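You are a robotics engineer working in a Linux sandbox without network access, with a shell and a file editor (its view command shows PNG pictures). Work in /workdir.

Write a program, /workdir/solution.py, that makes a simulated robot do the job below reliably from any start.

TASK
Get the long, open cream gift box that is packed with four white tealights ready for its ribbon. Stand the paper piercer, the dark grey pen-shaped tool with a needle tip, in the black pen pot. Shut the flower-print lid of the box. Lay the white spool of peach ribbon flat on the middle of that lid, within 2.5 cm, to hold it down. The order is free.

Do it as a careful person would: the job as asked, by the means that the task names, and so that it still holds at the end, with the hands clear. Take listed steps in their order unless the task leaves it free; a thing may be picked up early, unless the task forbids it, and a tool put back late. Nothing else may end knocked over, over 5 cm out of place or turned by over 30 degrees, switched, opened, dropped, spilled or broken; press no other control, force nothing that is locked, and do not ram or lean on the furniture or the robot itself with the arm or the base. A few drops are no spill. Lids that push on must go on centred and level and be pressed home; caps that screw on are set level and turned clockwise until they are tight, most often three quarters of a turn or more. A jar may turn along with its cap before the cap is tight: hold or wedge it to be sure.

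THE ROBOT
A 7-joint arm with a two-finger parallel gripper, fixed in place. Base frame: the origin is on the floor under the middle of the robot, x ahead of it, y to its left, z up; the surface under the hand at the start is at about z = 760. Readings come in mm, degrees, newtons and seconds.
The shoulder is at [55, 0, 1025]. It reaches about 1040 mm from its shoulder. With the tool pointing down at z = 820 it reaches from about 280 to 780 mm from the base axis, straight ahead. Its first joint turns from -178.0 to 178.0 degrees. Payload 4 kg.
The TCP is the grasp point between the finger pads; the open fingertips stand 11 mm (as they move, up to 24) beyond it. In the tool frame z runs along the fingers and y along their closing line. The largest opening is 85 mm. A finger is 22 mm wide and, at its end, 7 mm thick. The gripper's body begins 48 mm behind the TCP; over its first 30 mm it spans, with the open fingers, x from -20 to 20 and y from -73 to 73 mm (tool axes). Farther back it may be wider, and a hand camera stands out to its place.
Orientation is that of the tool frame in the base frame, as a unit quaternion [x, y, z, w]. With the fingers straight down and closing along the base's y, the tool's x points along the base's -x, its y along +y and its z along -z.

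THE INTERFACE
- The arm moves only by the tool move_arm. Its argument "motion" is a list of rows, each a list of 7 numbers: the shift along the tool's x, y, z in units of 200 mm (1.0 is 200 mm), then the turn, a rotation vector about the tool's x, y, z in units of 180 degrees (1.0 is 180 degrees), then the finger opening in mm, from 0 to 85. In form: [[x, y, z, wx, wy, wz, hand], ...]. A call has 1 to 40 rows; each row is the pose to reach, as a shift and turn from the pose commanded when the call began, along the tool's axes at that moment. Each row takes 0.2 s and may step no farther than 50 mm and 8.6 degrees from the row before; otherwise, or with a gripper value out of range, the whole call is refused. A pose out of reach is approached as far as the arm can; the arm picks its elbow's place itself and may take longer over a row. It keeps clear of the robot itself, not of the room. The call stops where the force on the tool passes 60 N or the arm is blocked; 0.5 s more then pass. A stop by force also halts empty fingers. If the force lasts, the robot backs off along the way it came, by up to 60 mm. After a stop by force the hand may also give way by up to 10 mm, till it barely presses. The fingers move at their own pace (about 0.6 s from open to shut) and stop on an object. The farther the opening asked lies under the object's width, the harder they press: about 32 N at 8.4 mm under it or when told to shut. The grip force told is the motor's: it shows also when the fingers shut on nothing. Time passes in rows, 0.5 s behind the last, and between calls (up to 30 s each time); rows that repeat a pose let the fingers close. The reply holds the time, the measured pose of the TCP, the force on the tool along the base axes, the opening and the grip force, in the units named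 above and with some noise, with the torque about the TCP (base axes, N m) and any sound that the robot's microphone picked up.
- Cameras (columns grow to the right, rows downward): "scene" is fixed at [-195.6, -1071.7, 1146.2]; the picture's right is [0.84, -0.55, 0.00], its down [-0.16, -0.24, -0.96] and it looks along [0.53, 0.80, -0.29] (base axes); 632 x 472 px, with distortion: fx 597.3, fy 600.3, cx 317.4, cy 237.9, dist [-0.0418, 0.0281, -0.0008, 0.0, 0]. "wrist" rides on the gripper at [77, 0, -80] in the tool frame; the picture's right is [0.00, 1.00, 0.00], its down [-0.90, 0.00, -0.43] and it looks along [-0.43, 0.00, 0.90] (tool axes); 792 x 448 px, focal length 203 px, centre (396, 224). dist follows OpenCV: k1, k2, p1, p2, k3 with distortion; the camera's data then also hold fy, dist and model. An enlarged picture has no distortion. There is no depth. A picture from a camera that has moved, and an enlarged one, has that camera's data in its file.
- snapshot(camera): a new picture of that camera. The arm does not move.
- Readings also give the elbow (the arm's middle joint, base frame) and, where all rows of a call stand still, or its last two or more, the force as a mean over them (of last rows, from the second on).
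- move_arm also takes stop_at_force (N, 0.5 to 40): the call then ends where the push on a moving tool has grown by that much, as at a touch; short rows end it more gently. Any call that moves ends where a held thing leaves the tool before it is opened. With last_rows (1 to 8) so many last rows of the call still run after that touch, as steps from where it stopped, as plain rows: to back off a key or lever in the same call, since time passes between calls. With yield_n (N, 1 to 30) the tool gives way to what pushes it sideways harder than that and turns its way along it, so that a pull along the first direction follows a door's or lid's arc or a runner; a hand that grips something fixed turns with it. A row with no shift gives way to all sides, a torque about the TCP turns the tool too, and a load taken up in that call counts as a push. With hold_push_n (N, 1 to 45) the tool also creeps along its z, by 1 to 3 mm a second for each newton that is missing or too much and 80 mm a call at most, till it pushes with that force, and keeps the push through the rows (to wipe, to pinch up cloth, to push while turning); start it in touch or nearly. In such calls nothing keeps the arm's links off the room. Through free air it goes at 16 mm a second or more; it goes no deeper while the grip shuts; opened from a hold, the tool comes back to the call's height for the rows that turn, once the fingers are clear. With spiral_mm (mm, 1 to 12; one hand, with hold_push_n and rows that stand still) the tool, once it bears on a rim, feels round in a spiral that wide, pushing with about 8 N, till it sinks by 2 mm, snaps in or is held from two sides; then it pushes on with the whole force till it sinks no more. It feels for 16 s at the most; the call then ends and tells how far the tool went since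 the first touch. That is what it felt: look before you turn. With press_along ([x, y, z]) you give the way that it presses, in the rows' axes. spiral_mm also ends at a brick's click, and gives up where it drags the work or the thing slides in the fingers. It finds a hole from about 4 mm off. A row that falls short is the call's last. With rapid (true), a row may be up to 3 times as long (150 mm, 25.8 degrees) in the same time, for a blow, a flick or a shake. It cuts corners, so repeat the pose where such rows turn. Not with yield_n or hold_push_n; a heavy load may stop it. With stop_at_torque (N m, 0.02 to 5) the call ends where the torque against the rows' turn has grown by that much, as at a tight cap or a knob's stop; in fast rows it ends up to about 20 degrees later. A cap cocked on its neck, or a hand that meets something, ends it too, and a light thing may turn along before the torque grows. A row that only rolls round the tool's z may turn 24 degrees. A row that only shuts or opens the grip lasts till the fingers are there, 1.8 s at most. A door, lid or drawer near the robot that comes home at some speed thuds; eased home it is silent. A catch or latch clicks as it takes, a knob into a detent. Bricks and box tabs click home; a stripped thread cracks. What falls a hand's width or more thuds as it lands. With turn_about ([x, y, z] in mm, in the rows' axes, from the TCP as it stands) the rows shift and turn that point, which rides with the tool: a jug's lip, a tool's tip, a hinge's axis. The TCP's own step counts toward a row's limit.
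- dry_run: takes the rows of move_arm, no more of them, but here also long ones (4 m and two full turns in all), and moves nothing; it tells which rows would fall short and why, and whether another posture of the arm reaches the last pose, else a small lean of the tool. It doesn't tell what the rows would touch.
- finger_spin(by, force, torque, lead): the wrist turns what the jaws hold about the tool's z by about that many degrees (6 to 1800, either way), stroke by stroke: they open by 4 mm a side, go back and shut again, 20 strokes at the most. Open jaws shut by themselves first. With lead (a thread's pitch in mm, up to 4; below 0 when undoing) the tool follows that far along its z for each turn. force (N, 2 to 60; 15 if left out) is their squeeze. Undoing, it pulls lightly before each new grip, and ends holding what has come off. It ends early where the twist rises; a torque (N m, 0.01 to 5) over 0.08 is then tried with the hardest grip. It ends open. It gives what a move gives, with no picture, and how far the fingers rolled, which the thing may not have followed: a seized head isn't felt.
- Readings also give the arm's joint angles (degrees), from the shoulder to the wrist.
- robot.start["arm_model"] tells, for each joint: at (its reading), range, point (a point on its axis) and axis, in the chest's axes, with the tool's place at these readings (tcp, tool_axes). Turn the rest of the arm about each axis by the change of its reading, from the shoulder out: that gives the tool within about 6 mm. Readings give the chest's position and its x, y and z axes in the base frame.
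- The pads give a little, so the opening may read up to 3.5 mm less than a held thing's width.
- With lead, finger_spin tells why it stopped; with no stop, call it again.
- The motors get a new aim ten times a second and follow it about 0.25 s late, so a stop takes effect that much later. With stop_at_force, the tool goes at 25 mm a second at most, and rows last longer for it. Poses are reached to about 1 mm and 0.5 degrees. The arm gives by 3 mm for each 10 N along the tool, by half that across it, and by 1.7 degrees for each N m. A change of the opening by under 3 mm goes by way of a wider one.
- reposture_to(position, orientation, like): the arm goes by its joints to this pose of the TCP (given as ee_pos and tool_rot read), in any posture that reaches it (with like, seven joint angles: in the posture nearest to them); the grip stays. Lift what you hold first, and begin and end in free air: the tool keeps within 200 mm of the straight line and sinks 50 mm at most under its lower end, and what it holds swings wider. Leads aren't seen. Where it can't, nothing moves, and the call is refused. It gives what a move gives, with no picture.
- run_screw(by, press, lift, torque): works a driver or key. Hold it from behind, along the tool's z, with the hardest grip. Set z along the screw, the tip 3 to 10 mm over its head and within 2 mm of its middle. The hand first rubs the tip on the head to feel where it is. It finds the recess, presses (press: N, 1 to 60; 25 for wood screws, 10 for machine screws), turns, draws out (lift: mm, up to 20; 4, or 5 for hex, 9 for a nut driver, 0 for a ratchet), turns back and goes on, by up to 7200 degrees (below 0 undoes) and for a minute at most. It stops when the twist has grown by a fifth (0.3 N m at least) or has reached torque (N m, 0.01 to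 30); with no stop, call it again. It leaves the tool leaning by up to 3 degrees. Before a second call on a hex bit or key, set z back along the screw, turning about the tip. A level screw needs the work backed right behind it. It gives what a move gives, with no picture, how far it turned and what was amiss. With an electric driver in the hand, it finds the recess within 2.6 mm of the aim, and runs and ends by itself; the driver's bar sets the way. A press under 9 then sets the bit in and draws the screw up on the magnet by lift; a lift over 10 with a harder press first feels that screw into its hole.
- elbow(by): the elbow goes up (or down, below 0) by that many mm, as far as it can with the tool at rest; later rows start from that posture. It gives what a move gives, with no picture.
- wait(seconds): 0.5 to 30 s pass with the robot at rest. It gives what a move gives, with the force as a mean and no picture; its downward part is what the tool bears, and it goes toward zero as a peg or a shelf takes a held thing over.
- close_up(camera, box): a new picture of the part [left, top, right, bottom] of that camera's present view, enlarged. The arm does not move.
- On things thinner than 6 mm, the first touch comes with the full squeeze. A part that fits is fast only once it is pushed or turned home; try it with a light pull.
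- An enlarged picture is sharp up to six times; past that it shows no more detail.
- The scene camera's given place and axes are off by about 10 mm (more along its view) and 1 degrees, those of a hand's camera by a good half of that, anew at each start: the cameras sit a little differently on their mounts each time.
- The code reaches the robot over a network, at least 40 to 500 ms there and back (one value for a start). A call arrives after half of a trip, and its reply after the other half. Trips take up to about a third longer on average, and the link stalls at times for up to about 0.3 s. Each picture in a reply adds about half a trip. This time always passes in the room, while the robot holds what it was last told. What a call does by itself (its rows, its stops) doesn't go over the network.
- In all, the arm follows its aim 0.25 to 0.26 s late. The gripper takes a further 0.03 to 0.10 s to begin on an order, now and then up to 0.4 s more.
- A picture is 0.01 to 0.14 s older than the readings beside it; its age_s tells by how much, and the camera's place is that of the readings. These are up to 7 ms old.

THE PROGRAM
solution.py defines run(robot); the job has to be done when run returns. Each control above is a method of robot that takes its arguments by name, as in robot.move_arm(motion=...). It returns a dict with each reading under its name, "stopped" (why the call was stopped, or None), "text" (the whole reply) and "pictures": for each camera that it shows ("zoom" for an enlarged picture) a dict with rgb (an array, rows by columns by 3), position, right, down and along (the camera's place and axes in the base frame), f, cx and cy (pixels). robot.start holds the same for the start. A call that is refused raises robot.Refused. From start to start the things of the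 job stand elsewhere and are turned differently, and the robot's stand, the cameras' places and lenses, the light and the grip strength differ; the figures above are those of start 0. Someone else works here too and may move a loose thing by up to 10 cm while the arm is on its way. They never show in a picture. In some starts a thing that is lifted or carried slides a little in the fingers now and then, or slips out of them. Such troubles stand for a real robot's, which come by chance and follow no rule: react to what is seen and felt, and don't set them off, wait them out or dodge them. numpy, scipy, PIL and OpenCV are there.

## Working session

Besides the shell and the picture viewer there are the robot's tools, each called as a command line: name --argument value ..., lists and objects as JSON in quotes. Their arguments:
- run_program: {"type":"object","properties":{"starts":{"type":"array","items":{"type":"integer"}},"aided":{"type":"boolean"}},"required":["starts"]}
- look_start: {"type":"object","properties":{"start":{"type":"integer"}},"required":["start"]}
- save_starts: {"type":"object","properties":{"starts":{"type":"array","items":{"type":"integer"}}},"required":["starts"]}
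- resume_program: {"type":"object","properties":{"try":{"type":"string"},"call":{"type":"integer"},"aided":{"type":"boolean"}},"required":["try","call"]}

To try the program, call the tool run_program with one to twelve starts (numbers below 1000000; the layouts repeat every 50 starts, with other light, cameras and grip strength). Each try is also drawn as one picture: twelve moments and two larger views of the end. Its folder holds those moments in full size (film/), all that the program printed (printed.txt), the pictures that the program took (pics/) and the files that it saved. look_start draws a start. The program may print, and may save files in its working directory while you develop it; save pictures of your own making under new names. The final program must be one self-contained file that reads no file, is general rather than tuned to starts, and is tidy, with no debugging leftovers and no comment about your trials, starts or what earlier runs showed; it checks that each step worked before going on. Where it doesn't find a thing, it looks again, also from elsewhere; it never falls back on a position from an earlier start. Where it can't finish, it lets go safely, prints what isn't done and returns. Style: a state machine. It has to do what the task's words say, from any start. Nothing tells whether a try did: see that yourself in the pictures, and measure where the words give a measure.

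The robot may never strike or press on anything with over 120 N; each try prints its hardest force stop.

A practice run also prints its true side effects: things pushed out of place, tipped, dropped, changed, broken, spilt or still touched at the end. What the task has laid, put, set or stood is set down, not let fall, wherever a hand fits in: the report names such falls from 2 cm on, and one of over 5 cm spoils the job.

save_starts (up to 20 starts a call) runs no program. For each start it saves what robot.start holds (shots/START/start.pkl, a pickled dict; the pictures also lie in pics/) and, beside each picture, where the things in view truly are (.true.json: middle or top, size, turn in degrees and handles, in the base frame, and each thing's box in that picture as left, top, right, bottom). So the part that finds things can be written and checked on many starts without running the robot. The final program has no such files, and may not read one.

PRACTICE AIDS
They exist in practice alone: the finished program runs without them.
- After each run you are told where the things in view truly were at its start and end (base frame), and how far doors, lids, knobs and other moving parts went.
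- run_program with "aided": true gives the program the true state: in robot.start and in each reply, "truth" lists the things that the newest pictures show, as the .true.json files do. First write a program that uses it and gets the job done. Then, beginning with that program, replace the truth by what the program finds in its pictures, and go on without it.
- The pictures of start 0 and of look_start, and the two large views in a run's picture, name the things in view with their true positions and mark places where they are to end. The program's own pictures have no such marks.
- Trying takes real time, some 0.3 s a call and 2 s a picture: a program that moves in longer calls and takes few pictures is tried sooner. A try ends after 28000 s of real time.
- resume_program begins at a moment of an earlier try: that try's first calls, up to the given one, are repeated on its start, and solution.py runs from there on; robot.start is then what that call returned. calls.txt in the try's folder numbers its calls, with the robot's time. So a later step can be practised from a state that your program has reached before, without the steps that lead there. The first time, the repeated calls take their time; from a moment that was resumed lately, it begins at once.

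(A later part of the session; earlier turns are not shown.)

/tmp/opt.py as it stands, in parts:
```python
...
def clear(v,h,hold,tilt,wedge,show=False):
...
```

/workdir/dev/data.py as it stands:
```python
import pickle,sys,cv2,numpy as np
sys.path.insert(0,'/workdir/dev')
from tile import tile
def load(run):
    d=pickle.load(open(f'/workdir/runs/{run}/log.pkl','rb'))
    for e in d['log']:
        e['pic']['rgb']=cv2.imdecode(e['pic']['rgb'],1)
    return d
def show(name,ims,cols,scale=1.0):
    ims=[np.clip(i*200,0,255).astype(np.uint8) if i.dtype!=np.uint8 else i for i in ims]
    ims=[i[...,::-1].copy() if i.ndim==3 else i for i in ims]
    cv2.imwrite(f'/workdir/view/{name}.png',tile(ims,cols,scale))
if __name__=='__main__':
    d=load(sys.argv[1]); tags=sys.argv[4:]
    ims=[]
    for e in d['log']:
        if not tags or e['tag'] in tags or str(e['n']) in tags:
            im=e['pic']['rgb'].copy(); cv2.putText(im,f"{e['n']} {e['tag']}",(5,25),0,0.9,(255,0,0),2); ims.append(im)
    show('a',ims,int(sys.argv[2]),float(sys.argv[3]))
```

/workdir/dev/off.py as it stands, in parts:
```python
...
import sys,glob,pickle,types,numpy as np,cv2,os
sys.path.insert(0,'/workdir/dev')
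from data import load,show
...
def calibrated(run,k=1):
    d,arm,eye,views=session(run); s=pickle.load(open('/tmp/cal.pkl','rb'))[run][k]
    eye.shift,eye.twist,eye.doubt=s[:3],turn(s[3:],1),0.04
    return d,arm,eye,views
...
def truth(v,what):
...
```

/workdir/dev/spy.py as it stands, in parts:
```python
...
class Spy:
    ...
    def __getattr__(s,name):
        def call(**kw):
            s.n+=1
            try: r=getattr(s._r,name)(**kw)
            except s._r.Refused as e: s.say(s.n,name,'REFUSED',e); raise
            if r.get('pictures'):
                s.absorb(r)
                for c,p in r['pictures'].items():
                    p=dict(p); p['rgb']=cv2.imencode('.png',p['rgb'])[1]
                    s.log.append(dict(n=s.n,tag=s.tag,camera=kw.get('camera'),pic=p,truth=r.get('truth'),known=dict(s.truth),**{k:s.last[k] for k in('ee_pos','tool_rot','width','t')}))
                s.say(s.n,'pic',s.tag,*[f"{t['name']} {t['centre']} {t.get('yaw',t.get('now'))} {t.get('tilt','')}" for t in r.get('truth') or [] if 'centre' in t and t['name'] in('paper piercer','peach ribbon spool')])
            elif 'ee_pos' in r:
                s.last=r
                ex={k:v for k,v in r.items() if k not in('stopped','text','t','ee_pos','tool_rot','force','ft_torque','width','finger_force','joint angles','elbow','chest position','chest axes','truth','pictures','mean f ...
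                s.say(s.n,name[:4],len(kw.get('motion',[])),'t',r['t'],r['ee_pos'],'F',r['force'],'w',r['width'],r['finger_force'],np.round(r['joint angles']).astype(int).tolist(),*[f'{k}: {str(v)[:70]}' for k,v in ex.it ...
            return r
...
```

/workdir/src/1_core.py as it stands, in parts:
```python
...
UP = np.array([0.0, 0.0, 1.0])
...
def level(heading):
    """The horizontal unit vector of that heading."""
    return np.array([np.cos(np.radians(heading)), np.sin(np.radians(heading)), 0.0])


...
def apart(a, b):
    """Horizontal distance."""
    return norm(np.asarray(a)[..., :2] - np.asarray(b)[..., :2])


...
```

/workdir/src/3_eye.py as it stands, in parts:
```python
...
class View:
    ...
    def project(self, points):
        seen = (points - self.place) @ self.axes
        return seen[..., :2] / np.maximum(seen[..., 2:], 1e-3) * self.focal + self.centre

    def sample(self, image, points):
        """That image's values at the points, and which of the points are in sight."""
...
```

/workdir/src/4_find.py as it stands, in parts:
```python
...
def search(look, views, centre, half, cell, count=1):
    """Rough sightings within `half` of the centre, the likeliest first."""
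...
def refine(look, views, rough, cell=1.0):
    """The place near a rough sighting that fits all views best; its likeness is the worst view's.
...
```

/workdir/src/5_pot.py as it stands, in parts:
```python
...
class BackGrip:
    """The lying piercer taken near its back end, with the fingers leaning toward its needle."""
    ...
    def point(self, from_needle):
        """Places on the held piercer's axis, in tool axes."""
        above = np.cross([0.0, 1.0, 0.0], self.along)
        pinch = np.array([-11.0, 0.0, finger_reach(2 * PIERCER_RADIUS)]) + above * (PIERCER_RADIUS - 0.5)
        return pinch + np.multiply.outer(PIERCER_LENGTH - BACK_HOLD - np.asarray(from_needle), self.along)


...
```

View /workdir/view/a.png

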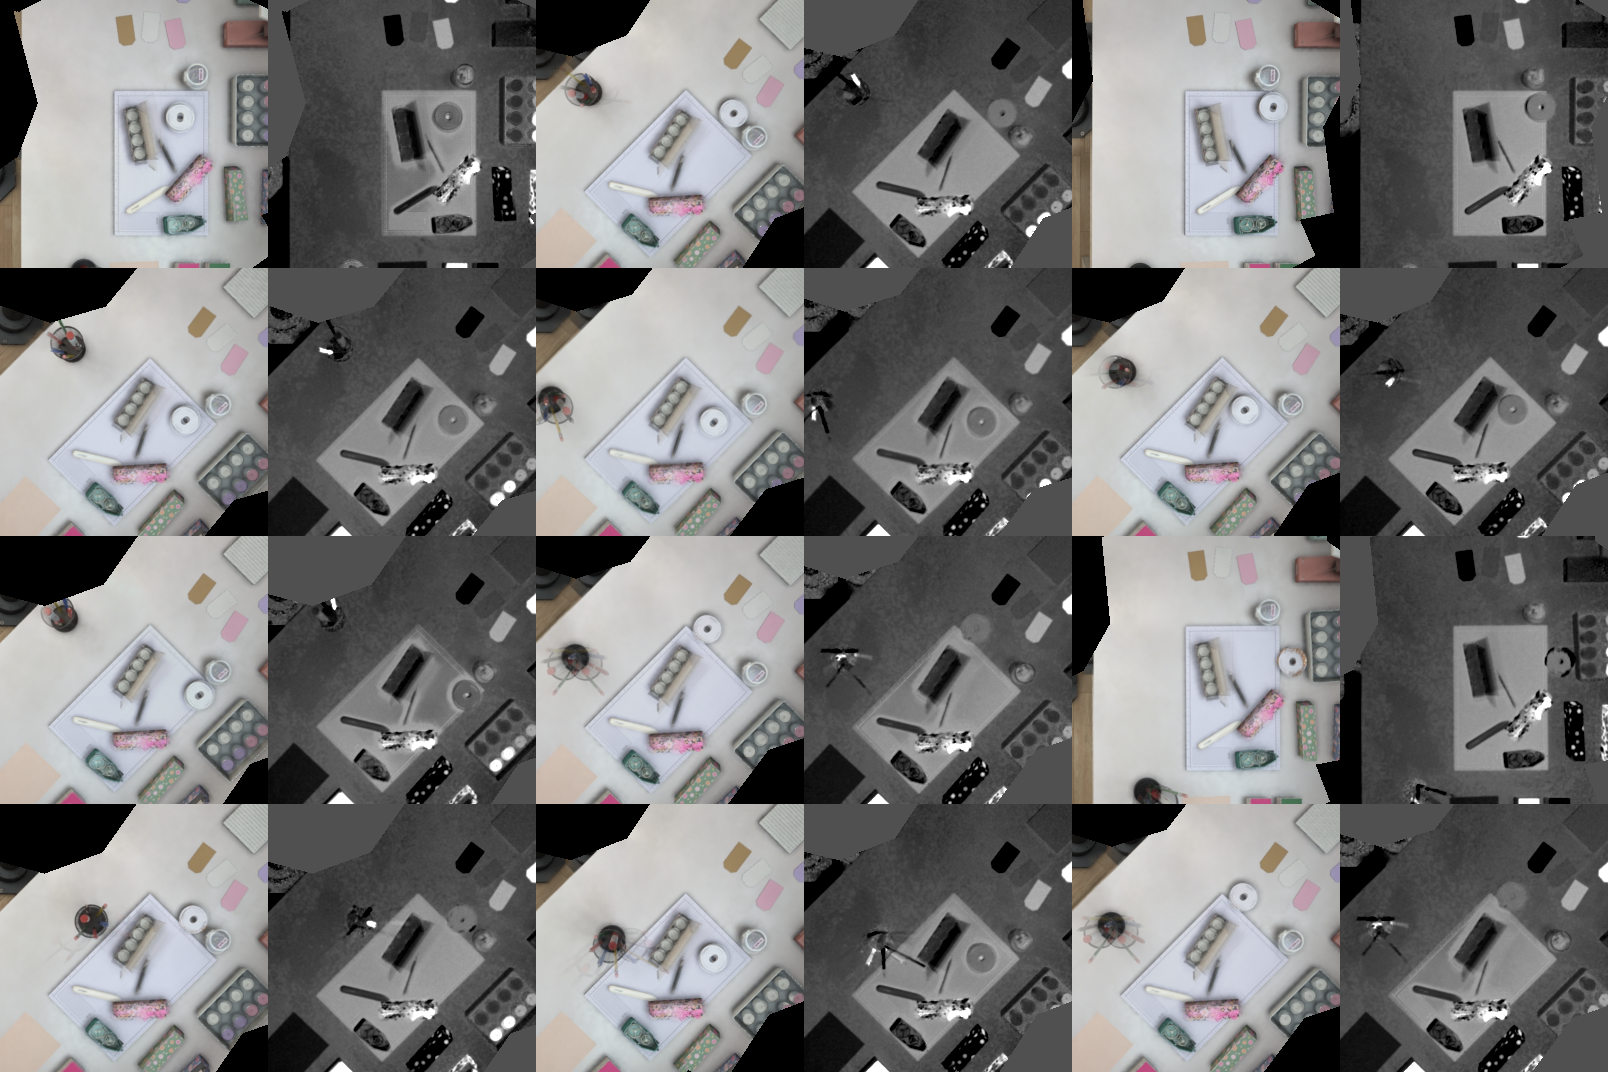

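```bash
cd /workdir; for r in 016_start5 016_start7 016_start13 017_start5 017_start13; do echo == $r; cat runs/$r/printed.txt | cut -c1-1500; done; diff runs/016_start5/solution.py runs/017_start5/solution.py | cut -c1-260; python - <<'E'
import json,glob
T={}
for s in range(30):
  for f in glob.glob(f'shots/{s}/**/*.true.json',recursive=True):
    d=json.load(open(f)); d=d if isinstance(d,list) else d.get('things',d)
    for t in d:
        if t['name'] not in T or 'size' in t: T[t['name']]=t
for k,t in T.items(): print(k,t.get('size'),t.get('foot_top_z'))
E
```

```text
== 016_start5
grip 4.5 0 -62 35 down False -2.5 open [-0.4, 0.4, 2.1] 85.0 | True twisted [0.1, 1.8, 3.9] 82.2 | 0 lifted [0.1, 0.1, -0.6] 82.2 | 0
piercer moved [14. 12. -2.]
touch True 1.5 spool off [ 4.7 -0.  -4. ] 14
== 016_start7
grip 0.6 190 242 0 down True -0.8 open [-0.2, -0.3, 0.1] 85.2 | True twisted [-0.2, -0.9, 3.3] 82.4 | 0 lifted [-0.5, -0.8, -0.1] 82.4 | 0
piercer moved [ 5. -8. -1.]
touch True 0.4 spool off [-0.4 -0.2  5. ] 0
== 016_start13
grip 17.5 190 242 0 down True -0.7 open [-1.0, 0.3, 0.3] 85.0 | True twisted [-0.4, 0.1, 2.5] 83.0 | 0 lifted [-0.3, -1.2, -3.7] 83.0 | 0
piercer moved [9. 1. 5.]
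== 017_start5
grip 4.5 0 -62 35 down True -0.9 open [-0.7, 0.3, -0.3] 85.1 | True twisted [0.1, -0.2, 0.0] 82.2 | 0 
start [-0.1, 0.5, 0.6] [11, 13, -2] | o10 [0.7, 0.2, -1.2] [11, 13, -2] | up [-1.0, 0.1, -0.9] [11, 13, -2] | 40 [1.1, 0.3, -0.8] [11, 13, -2] | 80 [-0.8, 1.6, -1.7] [11, 13, -2] | 120 [0.3, -0.1, -0.9] [11, 13, -2] | 150 [-0.4, 0.4, -0.4] [11, 13, -2] | 180 [0.7, -0.6, -0.5] [11, 13, -2] | 210 [0.2, -0.4, -1.0] [11, 13, -2] | 240 [0.3, 0.6, 0.4] [11, 13, -2] | 
== 017_start13
grip 17.5 190 242 0 down True -0.6 open [-0.1, 0.9, 0.9] 85.0 | True twisted [-1.2, -1.0, 1.8] 82.6 | 0 
start [-0.1, -0.4, 2.3] [7, -6, -3] | 10 [-0.1, -1.0, -1.5] [8, 0, -3] | 20 [-0.5, -0.7, 0.3] [10, 4, -3] | 40 [-0.1, -0.3, 0.2] [10, 4, -3] | 70 [0.1, -0.3, -0.1] [10, 4, -3] | 100 [0.5, -0.2, 0.0] [10, 4, -3] | 130 [0.7, -0.3, 0.6] [10, 4, -3] | 160 [-0.4, -0.5, -0.1] [10, 4, -3] | 190 [-0.3, 0.8, -0.4] [10, 4, -3] | 220 [-0.1, 0.0, 0.1] [10, 4, -3] | 250 [0.3, 0.3, -0.6] [10, 4, -3] | 
530,536c530,541
<     arm.move(arm.position+UP*25,step=4); force('lifted'); tag('lifted'); peek(c,120); print(T['peach ribbon spool']['tilt']); peek(mid+back*50,200); print('piercer moved',C('paper piercer')-pc0)
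<     if arm.reading['force'][2]<-1.8: return
<     arm.move(arm.position+UP*20)
<     goal,R=pose(hd,t,at_height(mid,785)+dz+UP)
<     ok=arm.follow(arm.route(goal+UP*25,R,0,25)); tag('spoolover'); peek(mid,110)
<     print('touch',arm.touch(goal-UP*8,R),round(arm.position[2]-goal[2],1),end=' '); arm.fingers(OPEN); arm.move(arm.position-f*25+UP*25,step=4); arm.move(arm.position+UP*60)
<     tag('laid'); eye.look_around(mid+UP*13,115); print('spool off',np.round(C('peach ribbon spool')-mid,1),T['peach ribbon spool']['tilt'])
---
>     print()
>     side=np.cross(UP,out); far=abs(q[0])-139>abs(q[1])-216
>     def state(label):
>         r=robot.wait(seconds=1); arm.reading=r; tag('draw'); eye.picture(np.array([pc0,arm.position,c,arm.position+UP*40,pc0+[50,50,0],pc0-[50,50,0]])); robot.snapshot(camera='scene')
>         print(label,r['force'],(C('paper piercer')-pc0).astype(int).tolist(),end=' | ')
>     state('start'); p0=arm.position
>     if far:
>         arm.move(p0+out*10+UP*5,pose(he,t,foot)[1],step=5); state('o10'); arm.move(p0+out*20+UP*35,pose(hd,t,foot)[1],step=5); state('up')
>         p0=arm.position
>         for k in (40,80,120,150,180,210,240): arm.move(p0-side*k,step=10); state(k)
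>     else:
>         for k in (10,20,40,70,100,130,160,190,220,250): arm.move(p0+out*k+UP*(3+k*.1),step=10); state(k)
paper piercer [133.0, 10.0, 10.0] [765.0, 775.0]
pen pot [55.0, 55.0] None
flowered gift box lid None None
peach ribbon spool [83.0, 83.0, 13.0] [765.0, 778.0]
pen [142.0, 12.0, 10.0] [763.0, 906.0]
pencil [172.0, 8.0, 8.0] [763.0, 935.0]
marker pen [135.0, 20.0, 18.0] [764.0, 899.0]
chipboard tag [90.0, 50.0, 1.0] [760.0, 761.0]
score board [168.0, 130.0, 14.0] [760.0, 774.0]
tealight [36.0, 36.0, 15.0] [766.0, 781.0]
flowered gift box [162.0, 40.0, 19.0] [765.0, 784.0]
bone folder [152.0, 22.0, 5.0] [765.0, 770.0]
grid pad [433.0, 279.0, 5.0] [760.0, 765.0]
finished gift [160.0, 47.0, 33.0] [766.0, 799.0]
piercing mat [125.0, 100.0, 9.0] [760.0, 769.0]
ribbon None None
bead pot lid [63.0, 68.0, 7.0] [781.0, 788.0]
bead pot [59.0, 59.0, 26.0] [760.0, 786.0]
```

```bash
cd /workdir; grep -n -i "piercer" runs/009_start2/trace.txt | head -20 | cut -c1-200; echo; sed -n '/-- piercer/,/stage/p' runs/012_start13/trace.txt | head -50 | cut -c1-220; cat runs/012_start13/printed.txt | head -20 | cut -c1-300
```

```text
4:3 pic survey paper piercer [782.0, -266.0, 770.0] -64.0 0 peach ribbon spool [884.0, -129.0, 771.0] 180.0 0
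6:5 pic survey paper piercer [782.0, -266.0, 770.0] -64.0 0 peach ribbon spool [884.0, -129.0, 771.0] 180.0 0
8:7 pic survey paper piercer [782.0, -266.0, 770.0] -64.0 0 peach ribbon spool [884.0, -129.0, 771.0] 180.0 0
11:9 pic calib paper piercer [782.0, -266.0, 770.0] -64.0 0 peach ribbon spool [884.0, -129.0, 771.0] 180.0 0
13:11 pic calib paper piercer [782.0, -266.0, 770.0] -64.0 0 peach ribbon spool [884.0, -129.0, 771.0] 180.0 0
16:13 pic box paper piercer [782.0, -266.0, 770.0] -64.0 0 peach ribbon spool [884.0, -129.0, 771.0] 180.0 0
18:15 pic box paper piercer [782.0, -266.0, 770.0] -64.0 0 peach ribbon spool [884.0, -129.0, 771.0] 180.0 0
20:17 pic box paper piercer [782.0, -266.0, 770.0] -64.0 0 peach ribbon spool [884.0, -129.0, 771.0] 180.0 0
23:19 pic boxhover paper piercer [782.0, -266.0, 770.0] -64.0 0 peach ribbon spool [884.0, -129.0, 771.0] 180.0 0
30:25 pic shut paper piercer [782.0, -266.0, 770.0] -64.0 0 peach ribbon spool [884.0, -129.0, 771.0] 180.0 0
32:27 pic shut paper piercer [782.0, -266.0, 770.0] -64.0 0 peach ribbon spool [884.0, -129.0, 771.0] 180.0 0
34:29 pic shut paper piercer [782.0, -266.0, 770.0] -64.0 0 peach ribbon spool [884.0, -129.0, 771.0] 180.0 0
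37:31 pic pot paper piercer [782.0, -266.0, 770.0] -64.0 0 peach ribbon spool [884.0, -129.0, 771.0] 180.0 0
39:33 pic pot paper piercer [782.0, -266.0, 770.0] -64.0 0 peach ribbon spool [884.0, -129.0, 771.0] 180.0 0
41:35 pic pot paper piercer [782.0, -266.0, 770.0] -64.0 0 peach ribbon spool [884.0, -129.0, 771.0] 180.0 0
43:37 pic pot paper piercer [782.0, -266.0, 770.0] -64.0 0 peach ribbon spool [884.0, -129.0, 771.0] 180.0 0
45:39 pic pot paper piercer [782.0, -266.0, 770.0] -64.0 0 peach ribbon spool [884.0, -129.0, 771.0] 180.0 0
47:41 pic pot paper piercer [782.0, -266.0, 770.0] -64.0 0 peach ribbon spool [884.0, -129.0, 771.0] 180.0 0
49:-- piercer
51:43 pic piercer paper piercer [782.0, -266.0, 770.0] -64.0 0 peach ribbon spool [884.0, -129.0, 771.0] 180.0 0

-- piercer
42 move 18 t 90.1 [361.2, -507.9, 859.8] F [0.3, 0.3, 1.1] w 85.0 0.1 [-21, 54, 56, 82, -30, 54, -48]
43 pic piercer paper piercer [365.0, -600.0, 772.0] -109.0 0 peach ribbon spool [515.0, -438.0, 767.0] 54.0 0
44 move 11 t 93.3 [369.8, -532.2, 872.4] F [-0.2, 0.3, -0.4] w 85.0 0.0 [-44, 46, 30, 74, -26, 57, 18]
45 pic piercer paper piercer [365.0, -600.0, 772.0] -109.0 0 peach ribbon spool [515.0, -438.0, 767.0] 54.0 0
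46 move 3 t 94.9 [306.9, -564.9, 870.8] F [-0.2, 0.3, -0.1] w 85.0 0.1 [-51, 47, 30, 74, -27, 58, 19]
47 pic piercer paper piercer [365.0, -600.0, 772.0] -109.0 0 peach ribbon spool [515.0, -438.0, 767.0] 54.0 0
48 move 7 t 97.4 [362.2, -609.6, 841.4] F [0.4, 0.8, 0.3] w 24.5 0.1 [-48, 62, 40, 49, -33, 74, -31]
-- hover1
49 pic hover1 paper piercer [365.0, -600.0, 772.0] -109.0 0 peach ribbon spool [515.0, -438.0, 767.0] 54.0 0
50 move 2 t 98.8 [362.0, -610.6, 802.2] F [0.4, -0.2, 0.4] w 24.5 0.0 [-48, 65, 41, 51, -35, 70, -30]
51 move 7 t 100.9 [361.6, -610.5, 791.1] F [-0.1, -0.8, 0.1] w 24.5 0.0 [-48, 66, 40, 51, -35, 69, -30] stopped in row 7: the force on the tool changed by as much as was asked; the commanded p
52 move 3 t 102.4 [361.7, -610.6, 791.4] F [-0.1, 0.7, 0.2] w 10.3 45.1 [-48, 66, 40, 52, -35, 69, -30]
stage 3.9099170459254604 40 -560 0
-- piercer
59 move 26 t 119.7 [-13.7, -487.9, 859.2] F [1.3, -0.9, 0.3] w 85.3 0.1 [-106, 37, 2, 93, -19, 53, 108]
60 pic piercer paper piercer [39.0, -559.0, 765.0] 177.0 0 peach ribbon spool [512.0, -435.0, 769.0] 61.0 4
61 move 10 t 122.7 [48.5, -499.4, 873.2] F [1.0, 0.7, 1.2] w 85.3 0.1 [-76, 36, 24, 93, -19, 54, 40]
62 pic piercer paper piercer [39.0, -559.0, 765.0] 177.0 0 peach ribbon spool [512.0, -435.0, 769.0] 61.0 4
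63 move 7 t 125.1 [31.7, -497.8, 872.5] F [-0.5, -0.2, 0.3] w 85.3 0.1 [-70, 38, 38, 94, -27, 56, 0]
64 pic piercer paper piercer [39.0, -559.0, 765.0] 177.0 0 peach ribbon spool [512.0, -435.0, 769.0] 61.0 4
65 move 30 t 132.1 [-22.8, -556.1, 824.8] F [0.0, -0.1, 1.1] w 24.3 0.0 [-122, 64, -4, 62, -40, 83, 133]
-- hover2
66 pic hover2 paper piercer [39.0, -559.0, 765.0] 177.0 0 peach ribbon spool [512.0, -435.0, 769.0] 61.0 4
67 move 2 t 133.7 [-22.7, -555.4, 791.1] F [0.4, -0.3, 0.0] w 24.3 0.0 [-122, 67, -4, 62, -40, 81, 134]
68 move 6 t 135.6 [-22.7, -555.7, 783.7] F [-0.3, -0.2, 1.2] w 24.3 0.0 [-122, 68, -4, 62, -40, 81, 135] stopped in row 6: the force on the tool changed by as much as was asked; the commanded p
69 move 3 t 137.1 [-22.8, -555.8, 783.9] F [-0.7, -0.8, 1.0] w 9.9 44.8 [-122, 68, -4, 62, -40, 80, 135]
-- held0
70 pic held0 paper piercer [39.0, -558.0, 765.0] 178.0 0 peach ribbon spool [512.0, -435.0, 769.0] 61.0 4
hover pulled [0. 0. 0.]
low turn strain 1.603172872629354 77.69558376862135
71 move 17 t 141.5 [-22.7, -556.4, 913.7] F [-0.3, 0.7, -0.4] w 9.9 45.1 [-61, 50, 35, 74, 15, 67, 77]
-- held1
72 pic held1 paper piercer [-41.0, -555.0, 851.0] -86.0 90 peach ribbon spool [512.0, -435.0, 769.0] 61.0 4
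73 move 24 t 147.4 [241.7, -413.9, 1071.1] F [-0.4, 0.2, -1.0] w 9.4 45.1 [-18, 23, 29, 92, 35, 75, 74]
-- held2
74 pic held2 paper piercer [223.0, -430.0, 1008.0] 37.0 95 peach ribbon spool [512.0, -435.0, 769.0] 61.0 4
expected [ 222.3 -429.8 1010.9]
-- potcheck
75 pic potcheck paper piercer [223.0, -430.0, 1008.0] 37.0 95 peach ribbon spool [512.0, -435.0, 769.0] 61.0 4
76 move 6 t 150.1 [242.9, -414.9, 1014.5] F [-0.4, -0.3, -0.2] w 9.4 45.4 [-18, 27, 29, 98, 35, 67, 68]
77 move 14 t 154.0 [241.9, -414.4, 935.2] F [0.4, 0.1, 0.9] w 9.4 45.2 [-19, 34, 28, 104, 36, 56, 60]
-- half
78 pic half paper piercer [223.0, -430.0, 872.0] 37.0 95 peach ribbon spool [512.0, -435.0, 769.0] 61.0 4
79 move 18 t 158.8 [241.5, -415.4, 893.6] F [-0.5, -0.3, 1.4] w 9.4 44.7 [-20, 39, 28, 106, 36, 51, 56] stopped in row 18: the force on the tool changed by as much as was asked; the commanded p
-- in
80 pic in paper piercer [223.0, -431.0, 830.0] 38.0 95 peach ribbon spool [512.0, -435.0, 769.0] 61.0 4
81 move 3 t 160.6 [241.6, -415.4, 893.6] F [0.9, 1.3, -0.2] w 14.8 0.0 [-20, 39, 28, 106, 36, 51, 56]
82 move 12 t 163.7 [242.1, -414.3, 983.3] F [0.2, 0.1, 0.1] w 14.8 0.1 [-19, 29, 28, 101, 36, 63, 65]
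-- stood
plan 2.4 (50, 40, -5) [ 4 10  4]
slipped in shift 0.2
touched True needle height 3.1147680610973794
piercer [226.0, -429.0, 830.0] 99 pens moved
spool descent touched 4.320905739606815
spool width 82.5 71.7
spool lost 71.7
spool descent touched 4.120905739606883
spool width 83.5 83.5
touch True 10.100000000000136
spool off [ -1.4  -9.2 -10. ] 4
```

```bash
cd /workdir; for r in 009_start2 012_start13 012_start0 011_start3 011_start0; do echo == $r; grep -E "pic .*paper piercer|^--|slip|lost" runs/$r/trace.txt | awk '{ if ($1=="--") {printf "[%s] ",$2} else { key=$6 $7 $8; if(key!=last) printf "\n  %s %s %s%s%s %s %s ", $1,$3,$6,$7,$8,$9,$10; last=key } }' | cut -c1-200; echo; done; sed -n '49,75p' runs/009_start2/trace.txt | cut -c1-200
```

```text
== 009_start2
[survey] 
  3 survey [782.0,-266.0,770.0] -64.0 0 [calib] [box] [boxhover] [shut] [pot] [piercer] [hover1] [carry1] 
  54 carry1 [798.0,-221.0,770.0] -64.0 0 [piercer] [hover1] [carry1] 
  70 carry1 [799.0,-222.0,810.0] -64.0 0 
  72 carry1 [526.0,-376.0,808.0] -135.0 0 
  77 carry1 [526.0,-376.0,765.0] -135.0 0 [piercer] [hover2] [held0] [held1] 
  91 held1 [526.0,-375.0,794.0] -136.0 0 [held2] 
  94 held2 [496.0,-633.0,1010.0] 82.0 95 [potcheck] 
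  95 potcheck [496.0,-632.0,1009.0] 82.0 95 [half] 
  98 half [496.0,-631.0,874.0] 81.0 95 [in] 
  100 in [496.0,-631.0,847.0] 81.0 95 [stood] 
  104 stood [497.0,-623.0,830.0] 82.0 99 [spool] [spoolhover] [spoolheld] [spoolover] [laid] 

== 012_start13
[survey] 
  3 survey [365.0,-600.0,772.0] -109.0 0 [calib] [box] [boxhover] [shut] [pot] [piercer] [hover1] [carry1] 
  54 carry1 [364.0,-599.0,811.0] -109.0 1 
  58 carry1 [39.0,-559.0,765.0] 177.0 0 [piercer] [hover2] [held0] 
  70 held0 [39.0,-558.0,765.0] 178.0 0 [held1] 
  72 held1 [-41.0,-555.0,851.0] -86.0 90 [held2] 
  74 held2 [223.0,-430.0,1008.0] 37.0 95 [potcheck] [half] 
  78 half [223.0,-430.0,872.0] 37.0 95 [in] 
  80 in [223.0,-431.0,830.0] 38.0 95 [stood] 
  84 stood [226.0,-429.0,830.0] 35.0 99 [spool] [spoolhover] [spoolheld] [spool] [spoolhover] [spoolheld] [spoolover] 
  125 spoolover [195.0,-433.0,825.0] -29.0 104 [laid] 

== 012_start0
[survey] 
  3 survey [401.0,-635.0,770.0] -109.0 0 [calib] [box] [boxhover] [shut] 
  25 shut [478.0,-584.0,770.0] -108.0 0 [pot] [piercer] [hover1] [carry1] 
  54 carry1 [478.0,-583.0,810.0] -108.0 3 
  56 carry1 [286.0,-393.0,795.0] 30.0 32 
  61 carry1 [282.0,-396.0,765.0] 30.0 0 [piercer] [hover2] [held0] [held1] 
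  75 held1 [356.0,-361.0,826.0] -75.0 92 [held2] 
  77 held2 [383.0,-402.0,767.0] -83.0 41 [piercer] [hover1] [carry1] 
  90 carry1 [383.0,-402.0,808.0] -83.0 41 
  92 carry1 [303.0,-385.0,810.0] 30.0 41 
  97 carry1 [306.0,-390.0,765.0] 31.0 45 [piercer] [hover2] [held0] 
  105 held0 [305.0,-389.0,765.0] 30.0 45 [held1] 
  107 held1 [376.0,-347.0,851.0] -88.0 91 [held2] 
  109 held2 [136.0,-398.0,1010.0] 62.0 84 [potcheck] [half] 
  113 half [136.0,-398.0,880.0] 63.0 84 [in] 
  115 in [137.0,-398.0,834.0] 63.0 84 [stood] 
  119 stood [133.0,-385.0,827.0] 89.0 73 [spool] [spoolhover] [spoolheld] [spoolover] [laid] 

== 011_start3
[survey] 
  3 survey [732.0,-166.0,770.0] -64.0 0 [piercer] 
  20 piercer [645.0,-105.0,810.0] -139.0 0 [onbox] 
  24 onbox [647.0,-105.0,790.0] -139.0 0 [hover] 
  30 hover [651.0,-103.0,790.0] -139.0 0 
  32 hover [652.0,-102.0,922.0] -139.0 0 
  34 hover [567.0,-100.0,934.0] 180.0 86 
  36 hover [572.0,-83.0,936.0] 176.0 86 
  38 hover [572.0,-84.0,936.0] 176.0 86 
  40 hover [576.0,-65.0,938.0] 179.0 85 
  42 hover [574.0,-68.0,938.0] -177.0 86 
  50 hover [653.0,-100.0,790.0] -139.0 0 [piercer] 
  60 piercer [646.0,-107.0,811.0] -139.0 2 [onbox] 
  64 onbox [647.0,-107.0,790.0] -138.0 0 [hover] 
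  72 hover [638.0,-119.0,876.0] -138.0 56 
  74 hover [523.0,-93.0,955.0] -8.0 142 
  76 hover [528.0,-67.0,957.0] -6.0 142 
  78 hover [527.0,-71.0,958.0] -7.0 142 
  80 hover [530.0,-58.0,958.0] -5.0 141 
  82 hover [530.0,-63.0,958.0] -6.0 141 
  90 hover [650.0,-105.0,790.0] -139.0 0 [piercer] 
  97 piercer [650.0,-104.0,790.0] -139.0 1 
  100 piercer [646.0,-106.0,811.0] -139.0 1 [onbox] 
  104 onbox [647.0,-107.0,790.0] -139.0 0 [hover] 
  110 hover [647.0,-106.0,790.0] -138.0 1 
  112 hover [646.0,-106.0,919.0] -139.0 2 
  114 hover [567.0,-99.0,943.0] -15.0 90 
  116 hover [571.0,-79.0,943.0] -28.0 90 
  118 hover [570.0,-82.0,944.0] -27.0 90 
  120 hover [572.0,-60.0,945.0] -14.0 91 
  122 hover [571.0,-65.0,946.0] -14.0 91 
  130 hover [648.0,-108.0,790.0] -139.0 0 

== 011_start0
[survey] 
  3 survey [401.0,-635.0,770.0] -109.0 0 [piercer] [piercer] [piercer] 

-- piercer
42 move 28 t 75.9 [652.8, -251.8, 854.4] F [0.8, 0.5, 0.2] w 85.2 0.0 [-28, 51, 14, 71, -42, 60, 98]
43 pic piercer paper piercer [782.0, -266.0, 770.0] -64.0 0 peach ribbon spool [884.0, -129.0, 771.0] 180.0 0
44 move 9 t 78.5 [714.6, -202.6, 859.8] F [0.1, -0.3, 0.0] w 85.2 0.1 [2, 51, 39, 74, -43, 48, 28]
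45 pic piercer paper piercer [782.0, -266.0, 770.0] -64.0 0 peach ribbon spool [884.0, -129.0, 771.0] 180.0 0
46 move 3 t 79.8 [689.9, -269.5, 857.5] F [0.8, 0.9, -0.4] w 85.2 0.0 [-4, 52, 39, 74, -43, 47, 28]
47 pic piercer paper piercer [782.0, -266.0, 770.0] -64.0 0 peach ribbon spool [884.0, -129.0, 771.0] 180.0 0
48 move 7 t 82.1 [780.9, -275.2, 841.3] F [0.0, 0.6, 0.9] w 24.4 0.1 [-10, 75, 53, 20, -41, 81, -39]
-- hover1
49 pic hover1 paper piercer [782.0, -266.0, 770.0] -64.0 0 peach ribbon spool [884.0, -129.0, 771.0] 180.0 0
50 move 3 t 84.2 [787.5, -276.0, 800.1] F [0.0, 0.0, 0.6] w 24.4 0.1 [-9, 78, 52, 20, -41, 78, -40]
51 move 6 t 86.0 [785.4, -275.1, 790.8] F [-0.1, 0.3, 0.8] w 24.4 0.2 [-8, 78, 52, 23, -41, 76, -39] stopped in row 6: the force on the tool changed by as much as was asked; the commanded p
52 move 3 t 87.4 [785.4, -275.1, 790.8] F [-0.2, 1.1, 0.5] w 0.0 29.8 [-8, 78, 52, 23, -41, 76, -39]
stage 4.075787402910121 520 -380 45
53 move 2 t 88.6 [785.4, -274.8, 793.5] F [0.3, -0.2, 0.8] w 0.0 30.3 [-8, 77, 51, 24, -40, 75, -39] stopped in row 2: the held thing left the tool; the commanded pose is now the measured o
-- carry1
54 pic carry1 paper piercer [798.0, -221.0, 770.0] -64.0 0 peach ribbon spool [884.0, -129.0, 771.0] 180.0 0
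55 move 3 t 90.1 [785.0, -274.9, 791.8] F [0.2, -0.6, -0.2] w 24.1 0.0 [-8, 78, 51, 24, -40, 75, -39]
56 move 3 t 91.3 [783.5, -275.2, 855.7] F [-0.5, 0.1, -0.1] w 24.1 0.1 [-11, 74, 51, 16, -39, 84, -41]
57 pic carry1 paper piercer [798.0, -221.0, 770.0] -64.0 0 peach ribbon spool [884.0, -129.0, 771.0] 180.0 0
-- piercer
58 move 17 t 95.8 [668.3, -212.9, 852.9] F [-0.6, 0.1, -0.1] w 85.1 0.0 [-26, 51, 10, 70, -40, 59, 96]
59 pic piercer paper piercer [798.0, -221.0, 770.0] -64.0 0 peach ribbon spool [884.0, -129.0, 771.0] 180.0 0
60 move 9 t 98.3 [724.3, -161.0, 856.9] F [-0.2, -0.7, 0.4] w 85.1 0.0 [5, 51, 36, 75, -41, 45, 27]
61 pic piercer paper piercer [798.0, -221.0, 770.0] -64.0 0 peach ribbon spool [884.0, -129.0, 771.0] 180.0 0
62 move 3 t 99.7 [705.3, -230.7, 856.6] F [0.8, 1.0, -0.1] w 85.1 0.0 [-1, 51, 37, 74, -41, 46, 27]
63 pic piercer paper piercer [798.0, -221.0, 770.0] -64.0 0 peach ribbon spool [884.0, -129.0, 771.0] 180.0 0
```

```bash
cd /workdir; cat > /tmp/held.py <<'E'
import sys; sys.path.insert(0,'/workdir/dev')
from off import *
import re
ims=[]
for run in ['012_start0','009_start2','012_start8','009_start10','012_start11','009_start20']:
    d,arm,eye,views=calibrated(run); vs=views('held0','held1','held2','half')
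    tilt=int(re.search(r'plan \S+ \((\d+)',open(f'runs/{run}/printed.txt').read()).group(1)); g=BackGrip(tilt)
    for v in vs:
        p=np.array(v.e['ee_pos']); R=Rotation.from_quat(v.e['tool_rot']).as_matrix()
        s=np.arange(-15,110,0.4); y=np.arange(-14,14.1,0.4)
        pts=g.point(s)[:,None,:]+y[None,:,None]*np.array([0,1,0])
        c,seen=v.sample(v.colour,pts@R.T+p)
        im=np.clip(c*200,0,255).astype(np.uint8).copy(); cv2.putText(im,v.e['tag'],(0,305),0,0.45,(255,0,0),1); ims.append(im)
print(len(ims))
show('a',ims,15,1.6)
E
OMP_NUM_THREADS=1 python /tmp/held.py
```

```text
28
```

View /workdir/view/a.png

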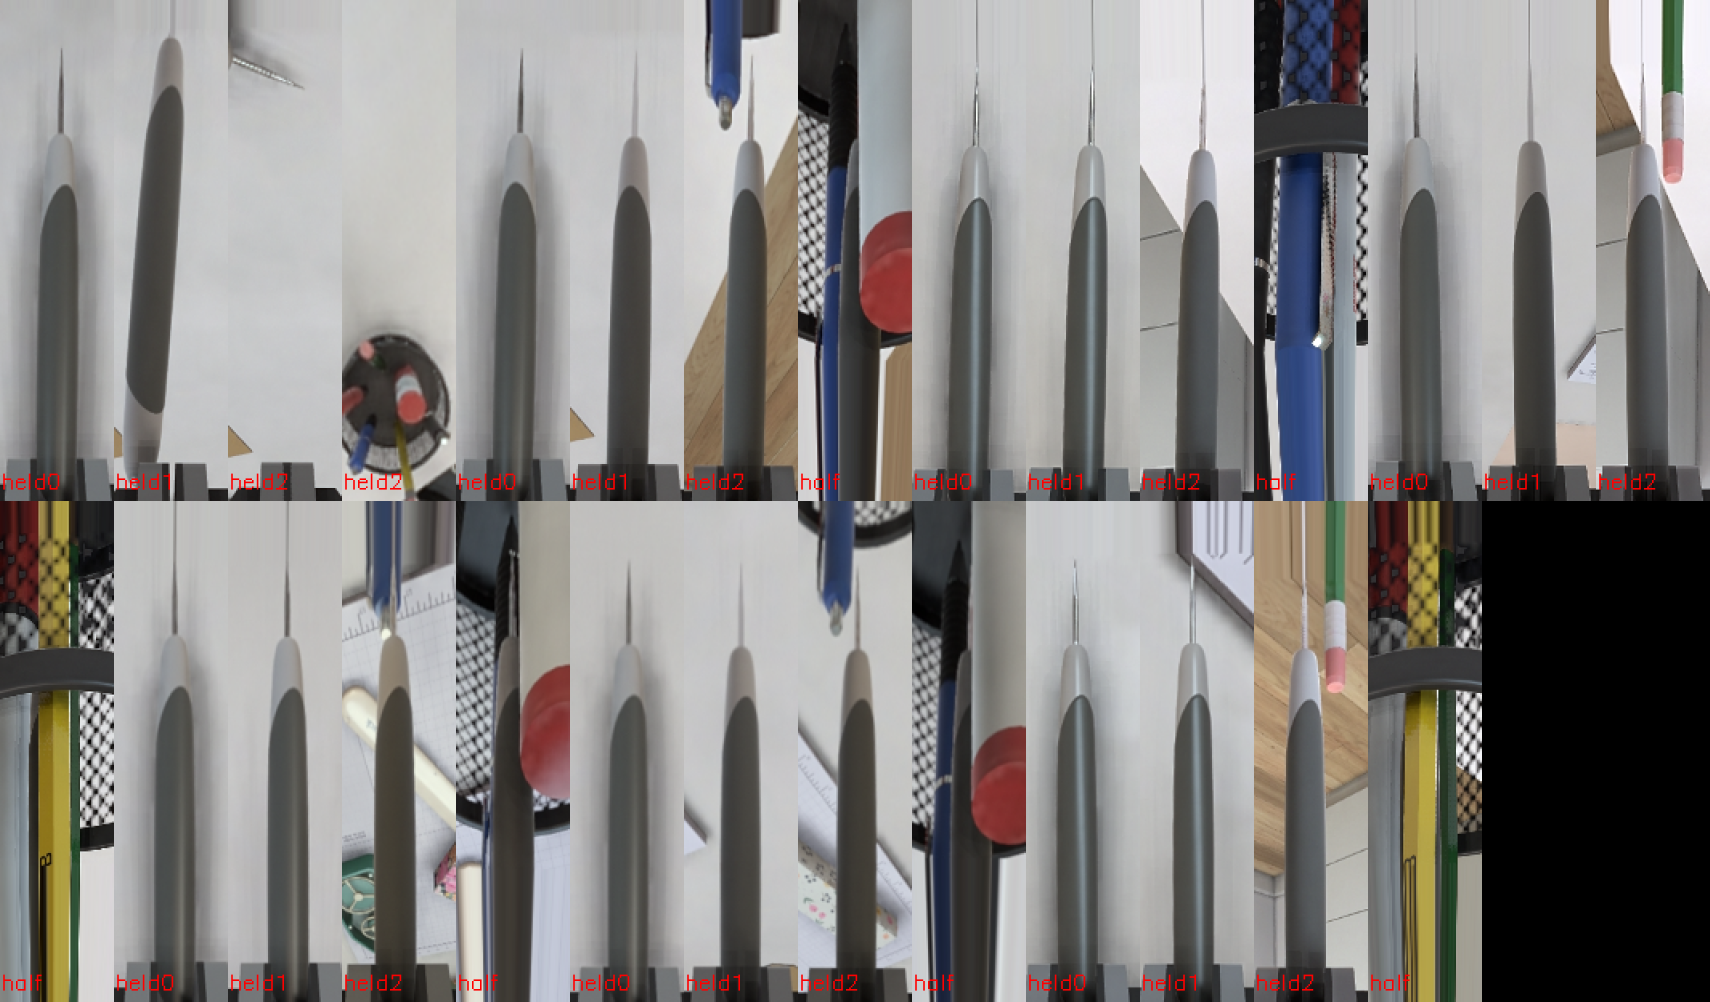

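```bash
cd /workdir; cat > /tmp/potc.py <<'E'
import sys; sys.path.insert(0,'/workdir/dev')
from off import *
ims=[]
for run in ['012_start0','009_start2','012_start8','009_start10','012_start11','009_start20']:
    d,arm,eye,views=calibrated(run); vs=views('potcheck','half','in','stood')
    for v in vs:
        T=truth(v,'pot'); im=np.clip(v.colour*200*(0.5+0.5*v.clear[...,None]),0,255).astype(np.uint8).copy()
        for z in (0,96):
            cv2.polylines(im,[v.project(T.foot+UP*z+40*np.array([level(a) for a in range(0,360,10)])).astype(np.int32)],True,(0,255,0),1)
        r=refine(POT_RIM,[v],T); f=refine(POT_FOOT,[v],T)
        cv2.putText(im,f"{v.e['tag']} rim {r.likeness:.2f} {apart(r.foot,T.foot):.1f} foot {f.likeness:.2f} {apart(f.foot,T.foot):.1f}",(0,30),0,1,(255,0,0),2); ims.append(im)
show('a',ims,4,0.55)
E
OMP_NUM_THREADS=1 python /tmp/potc.py
```

```text
(no output)
```

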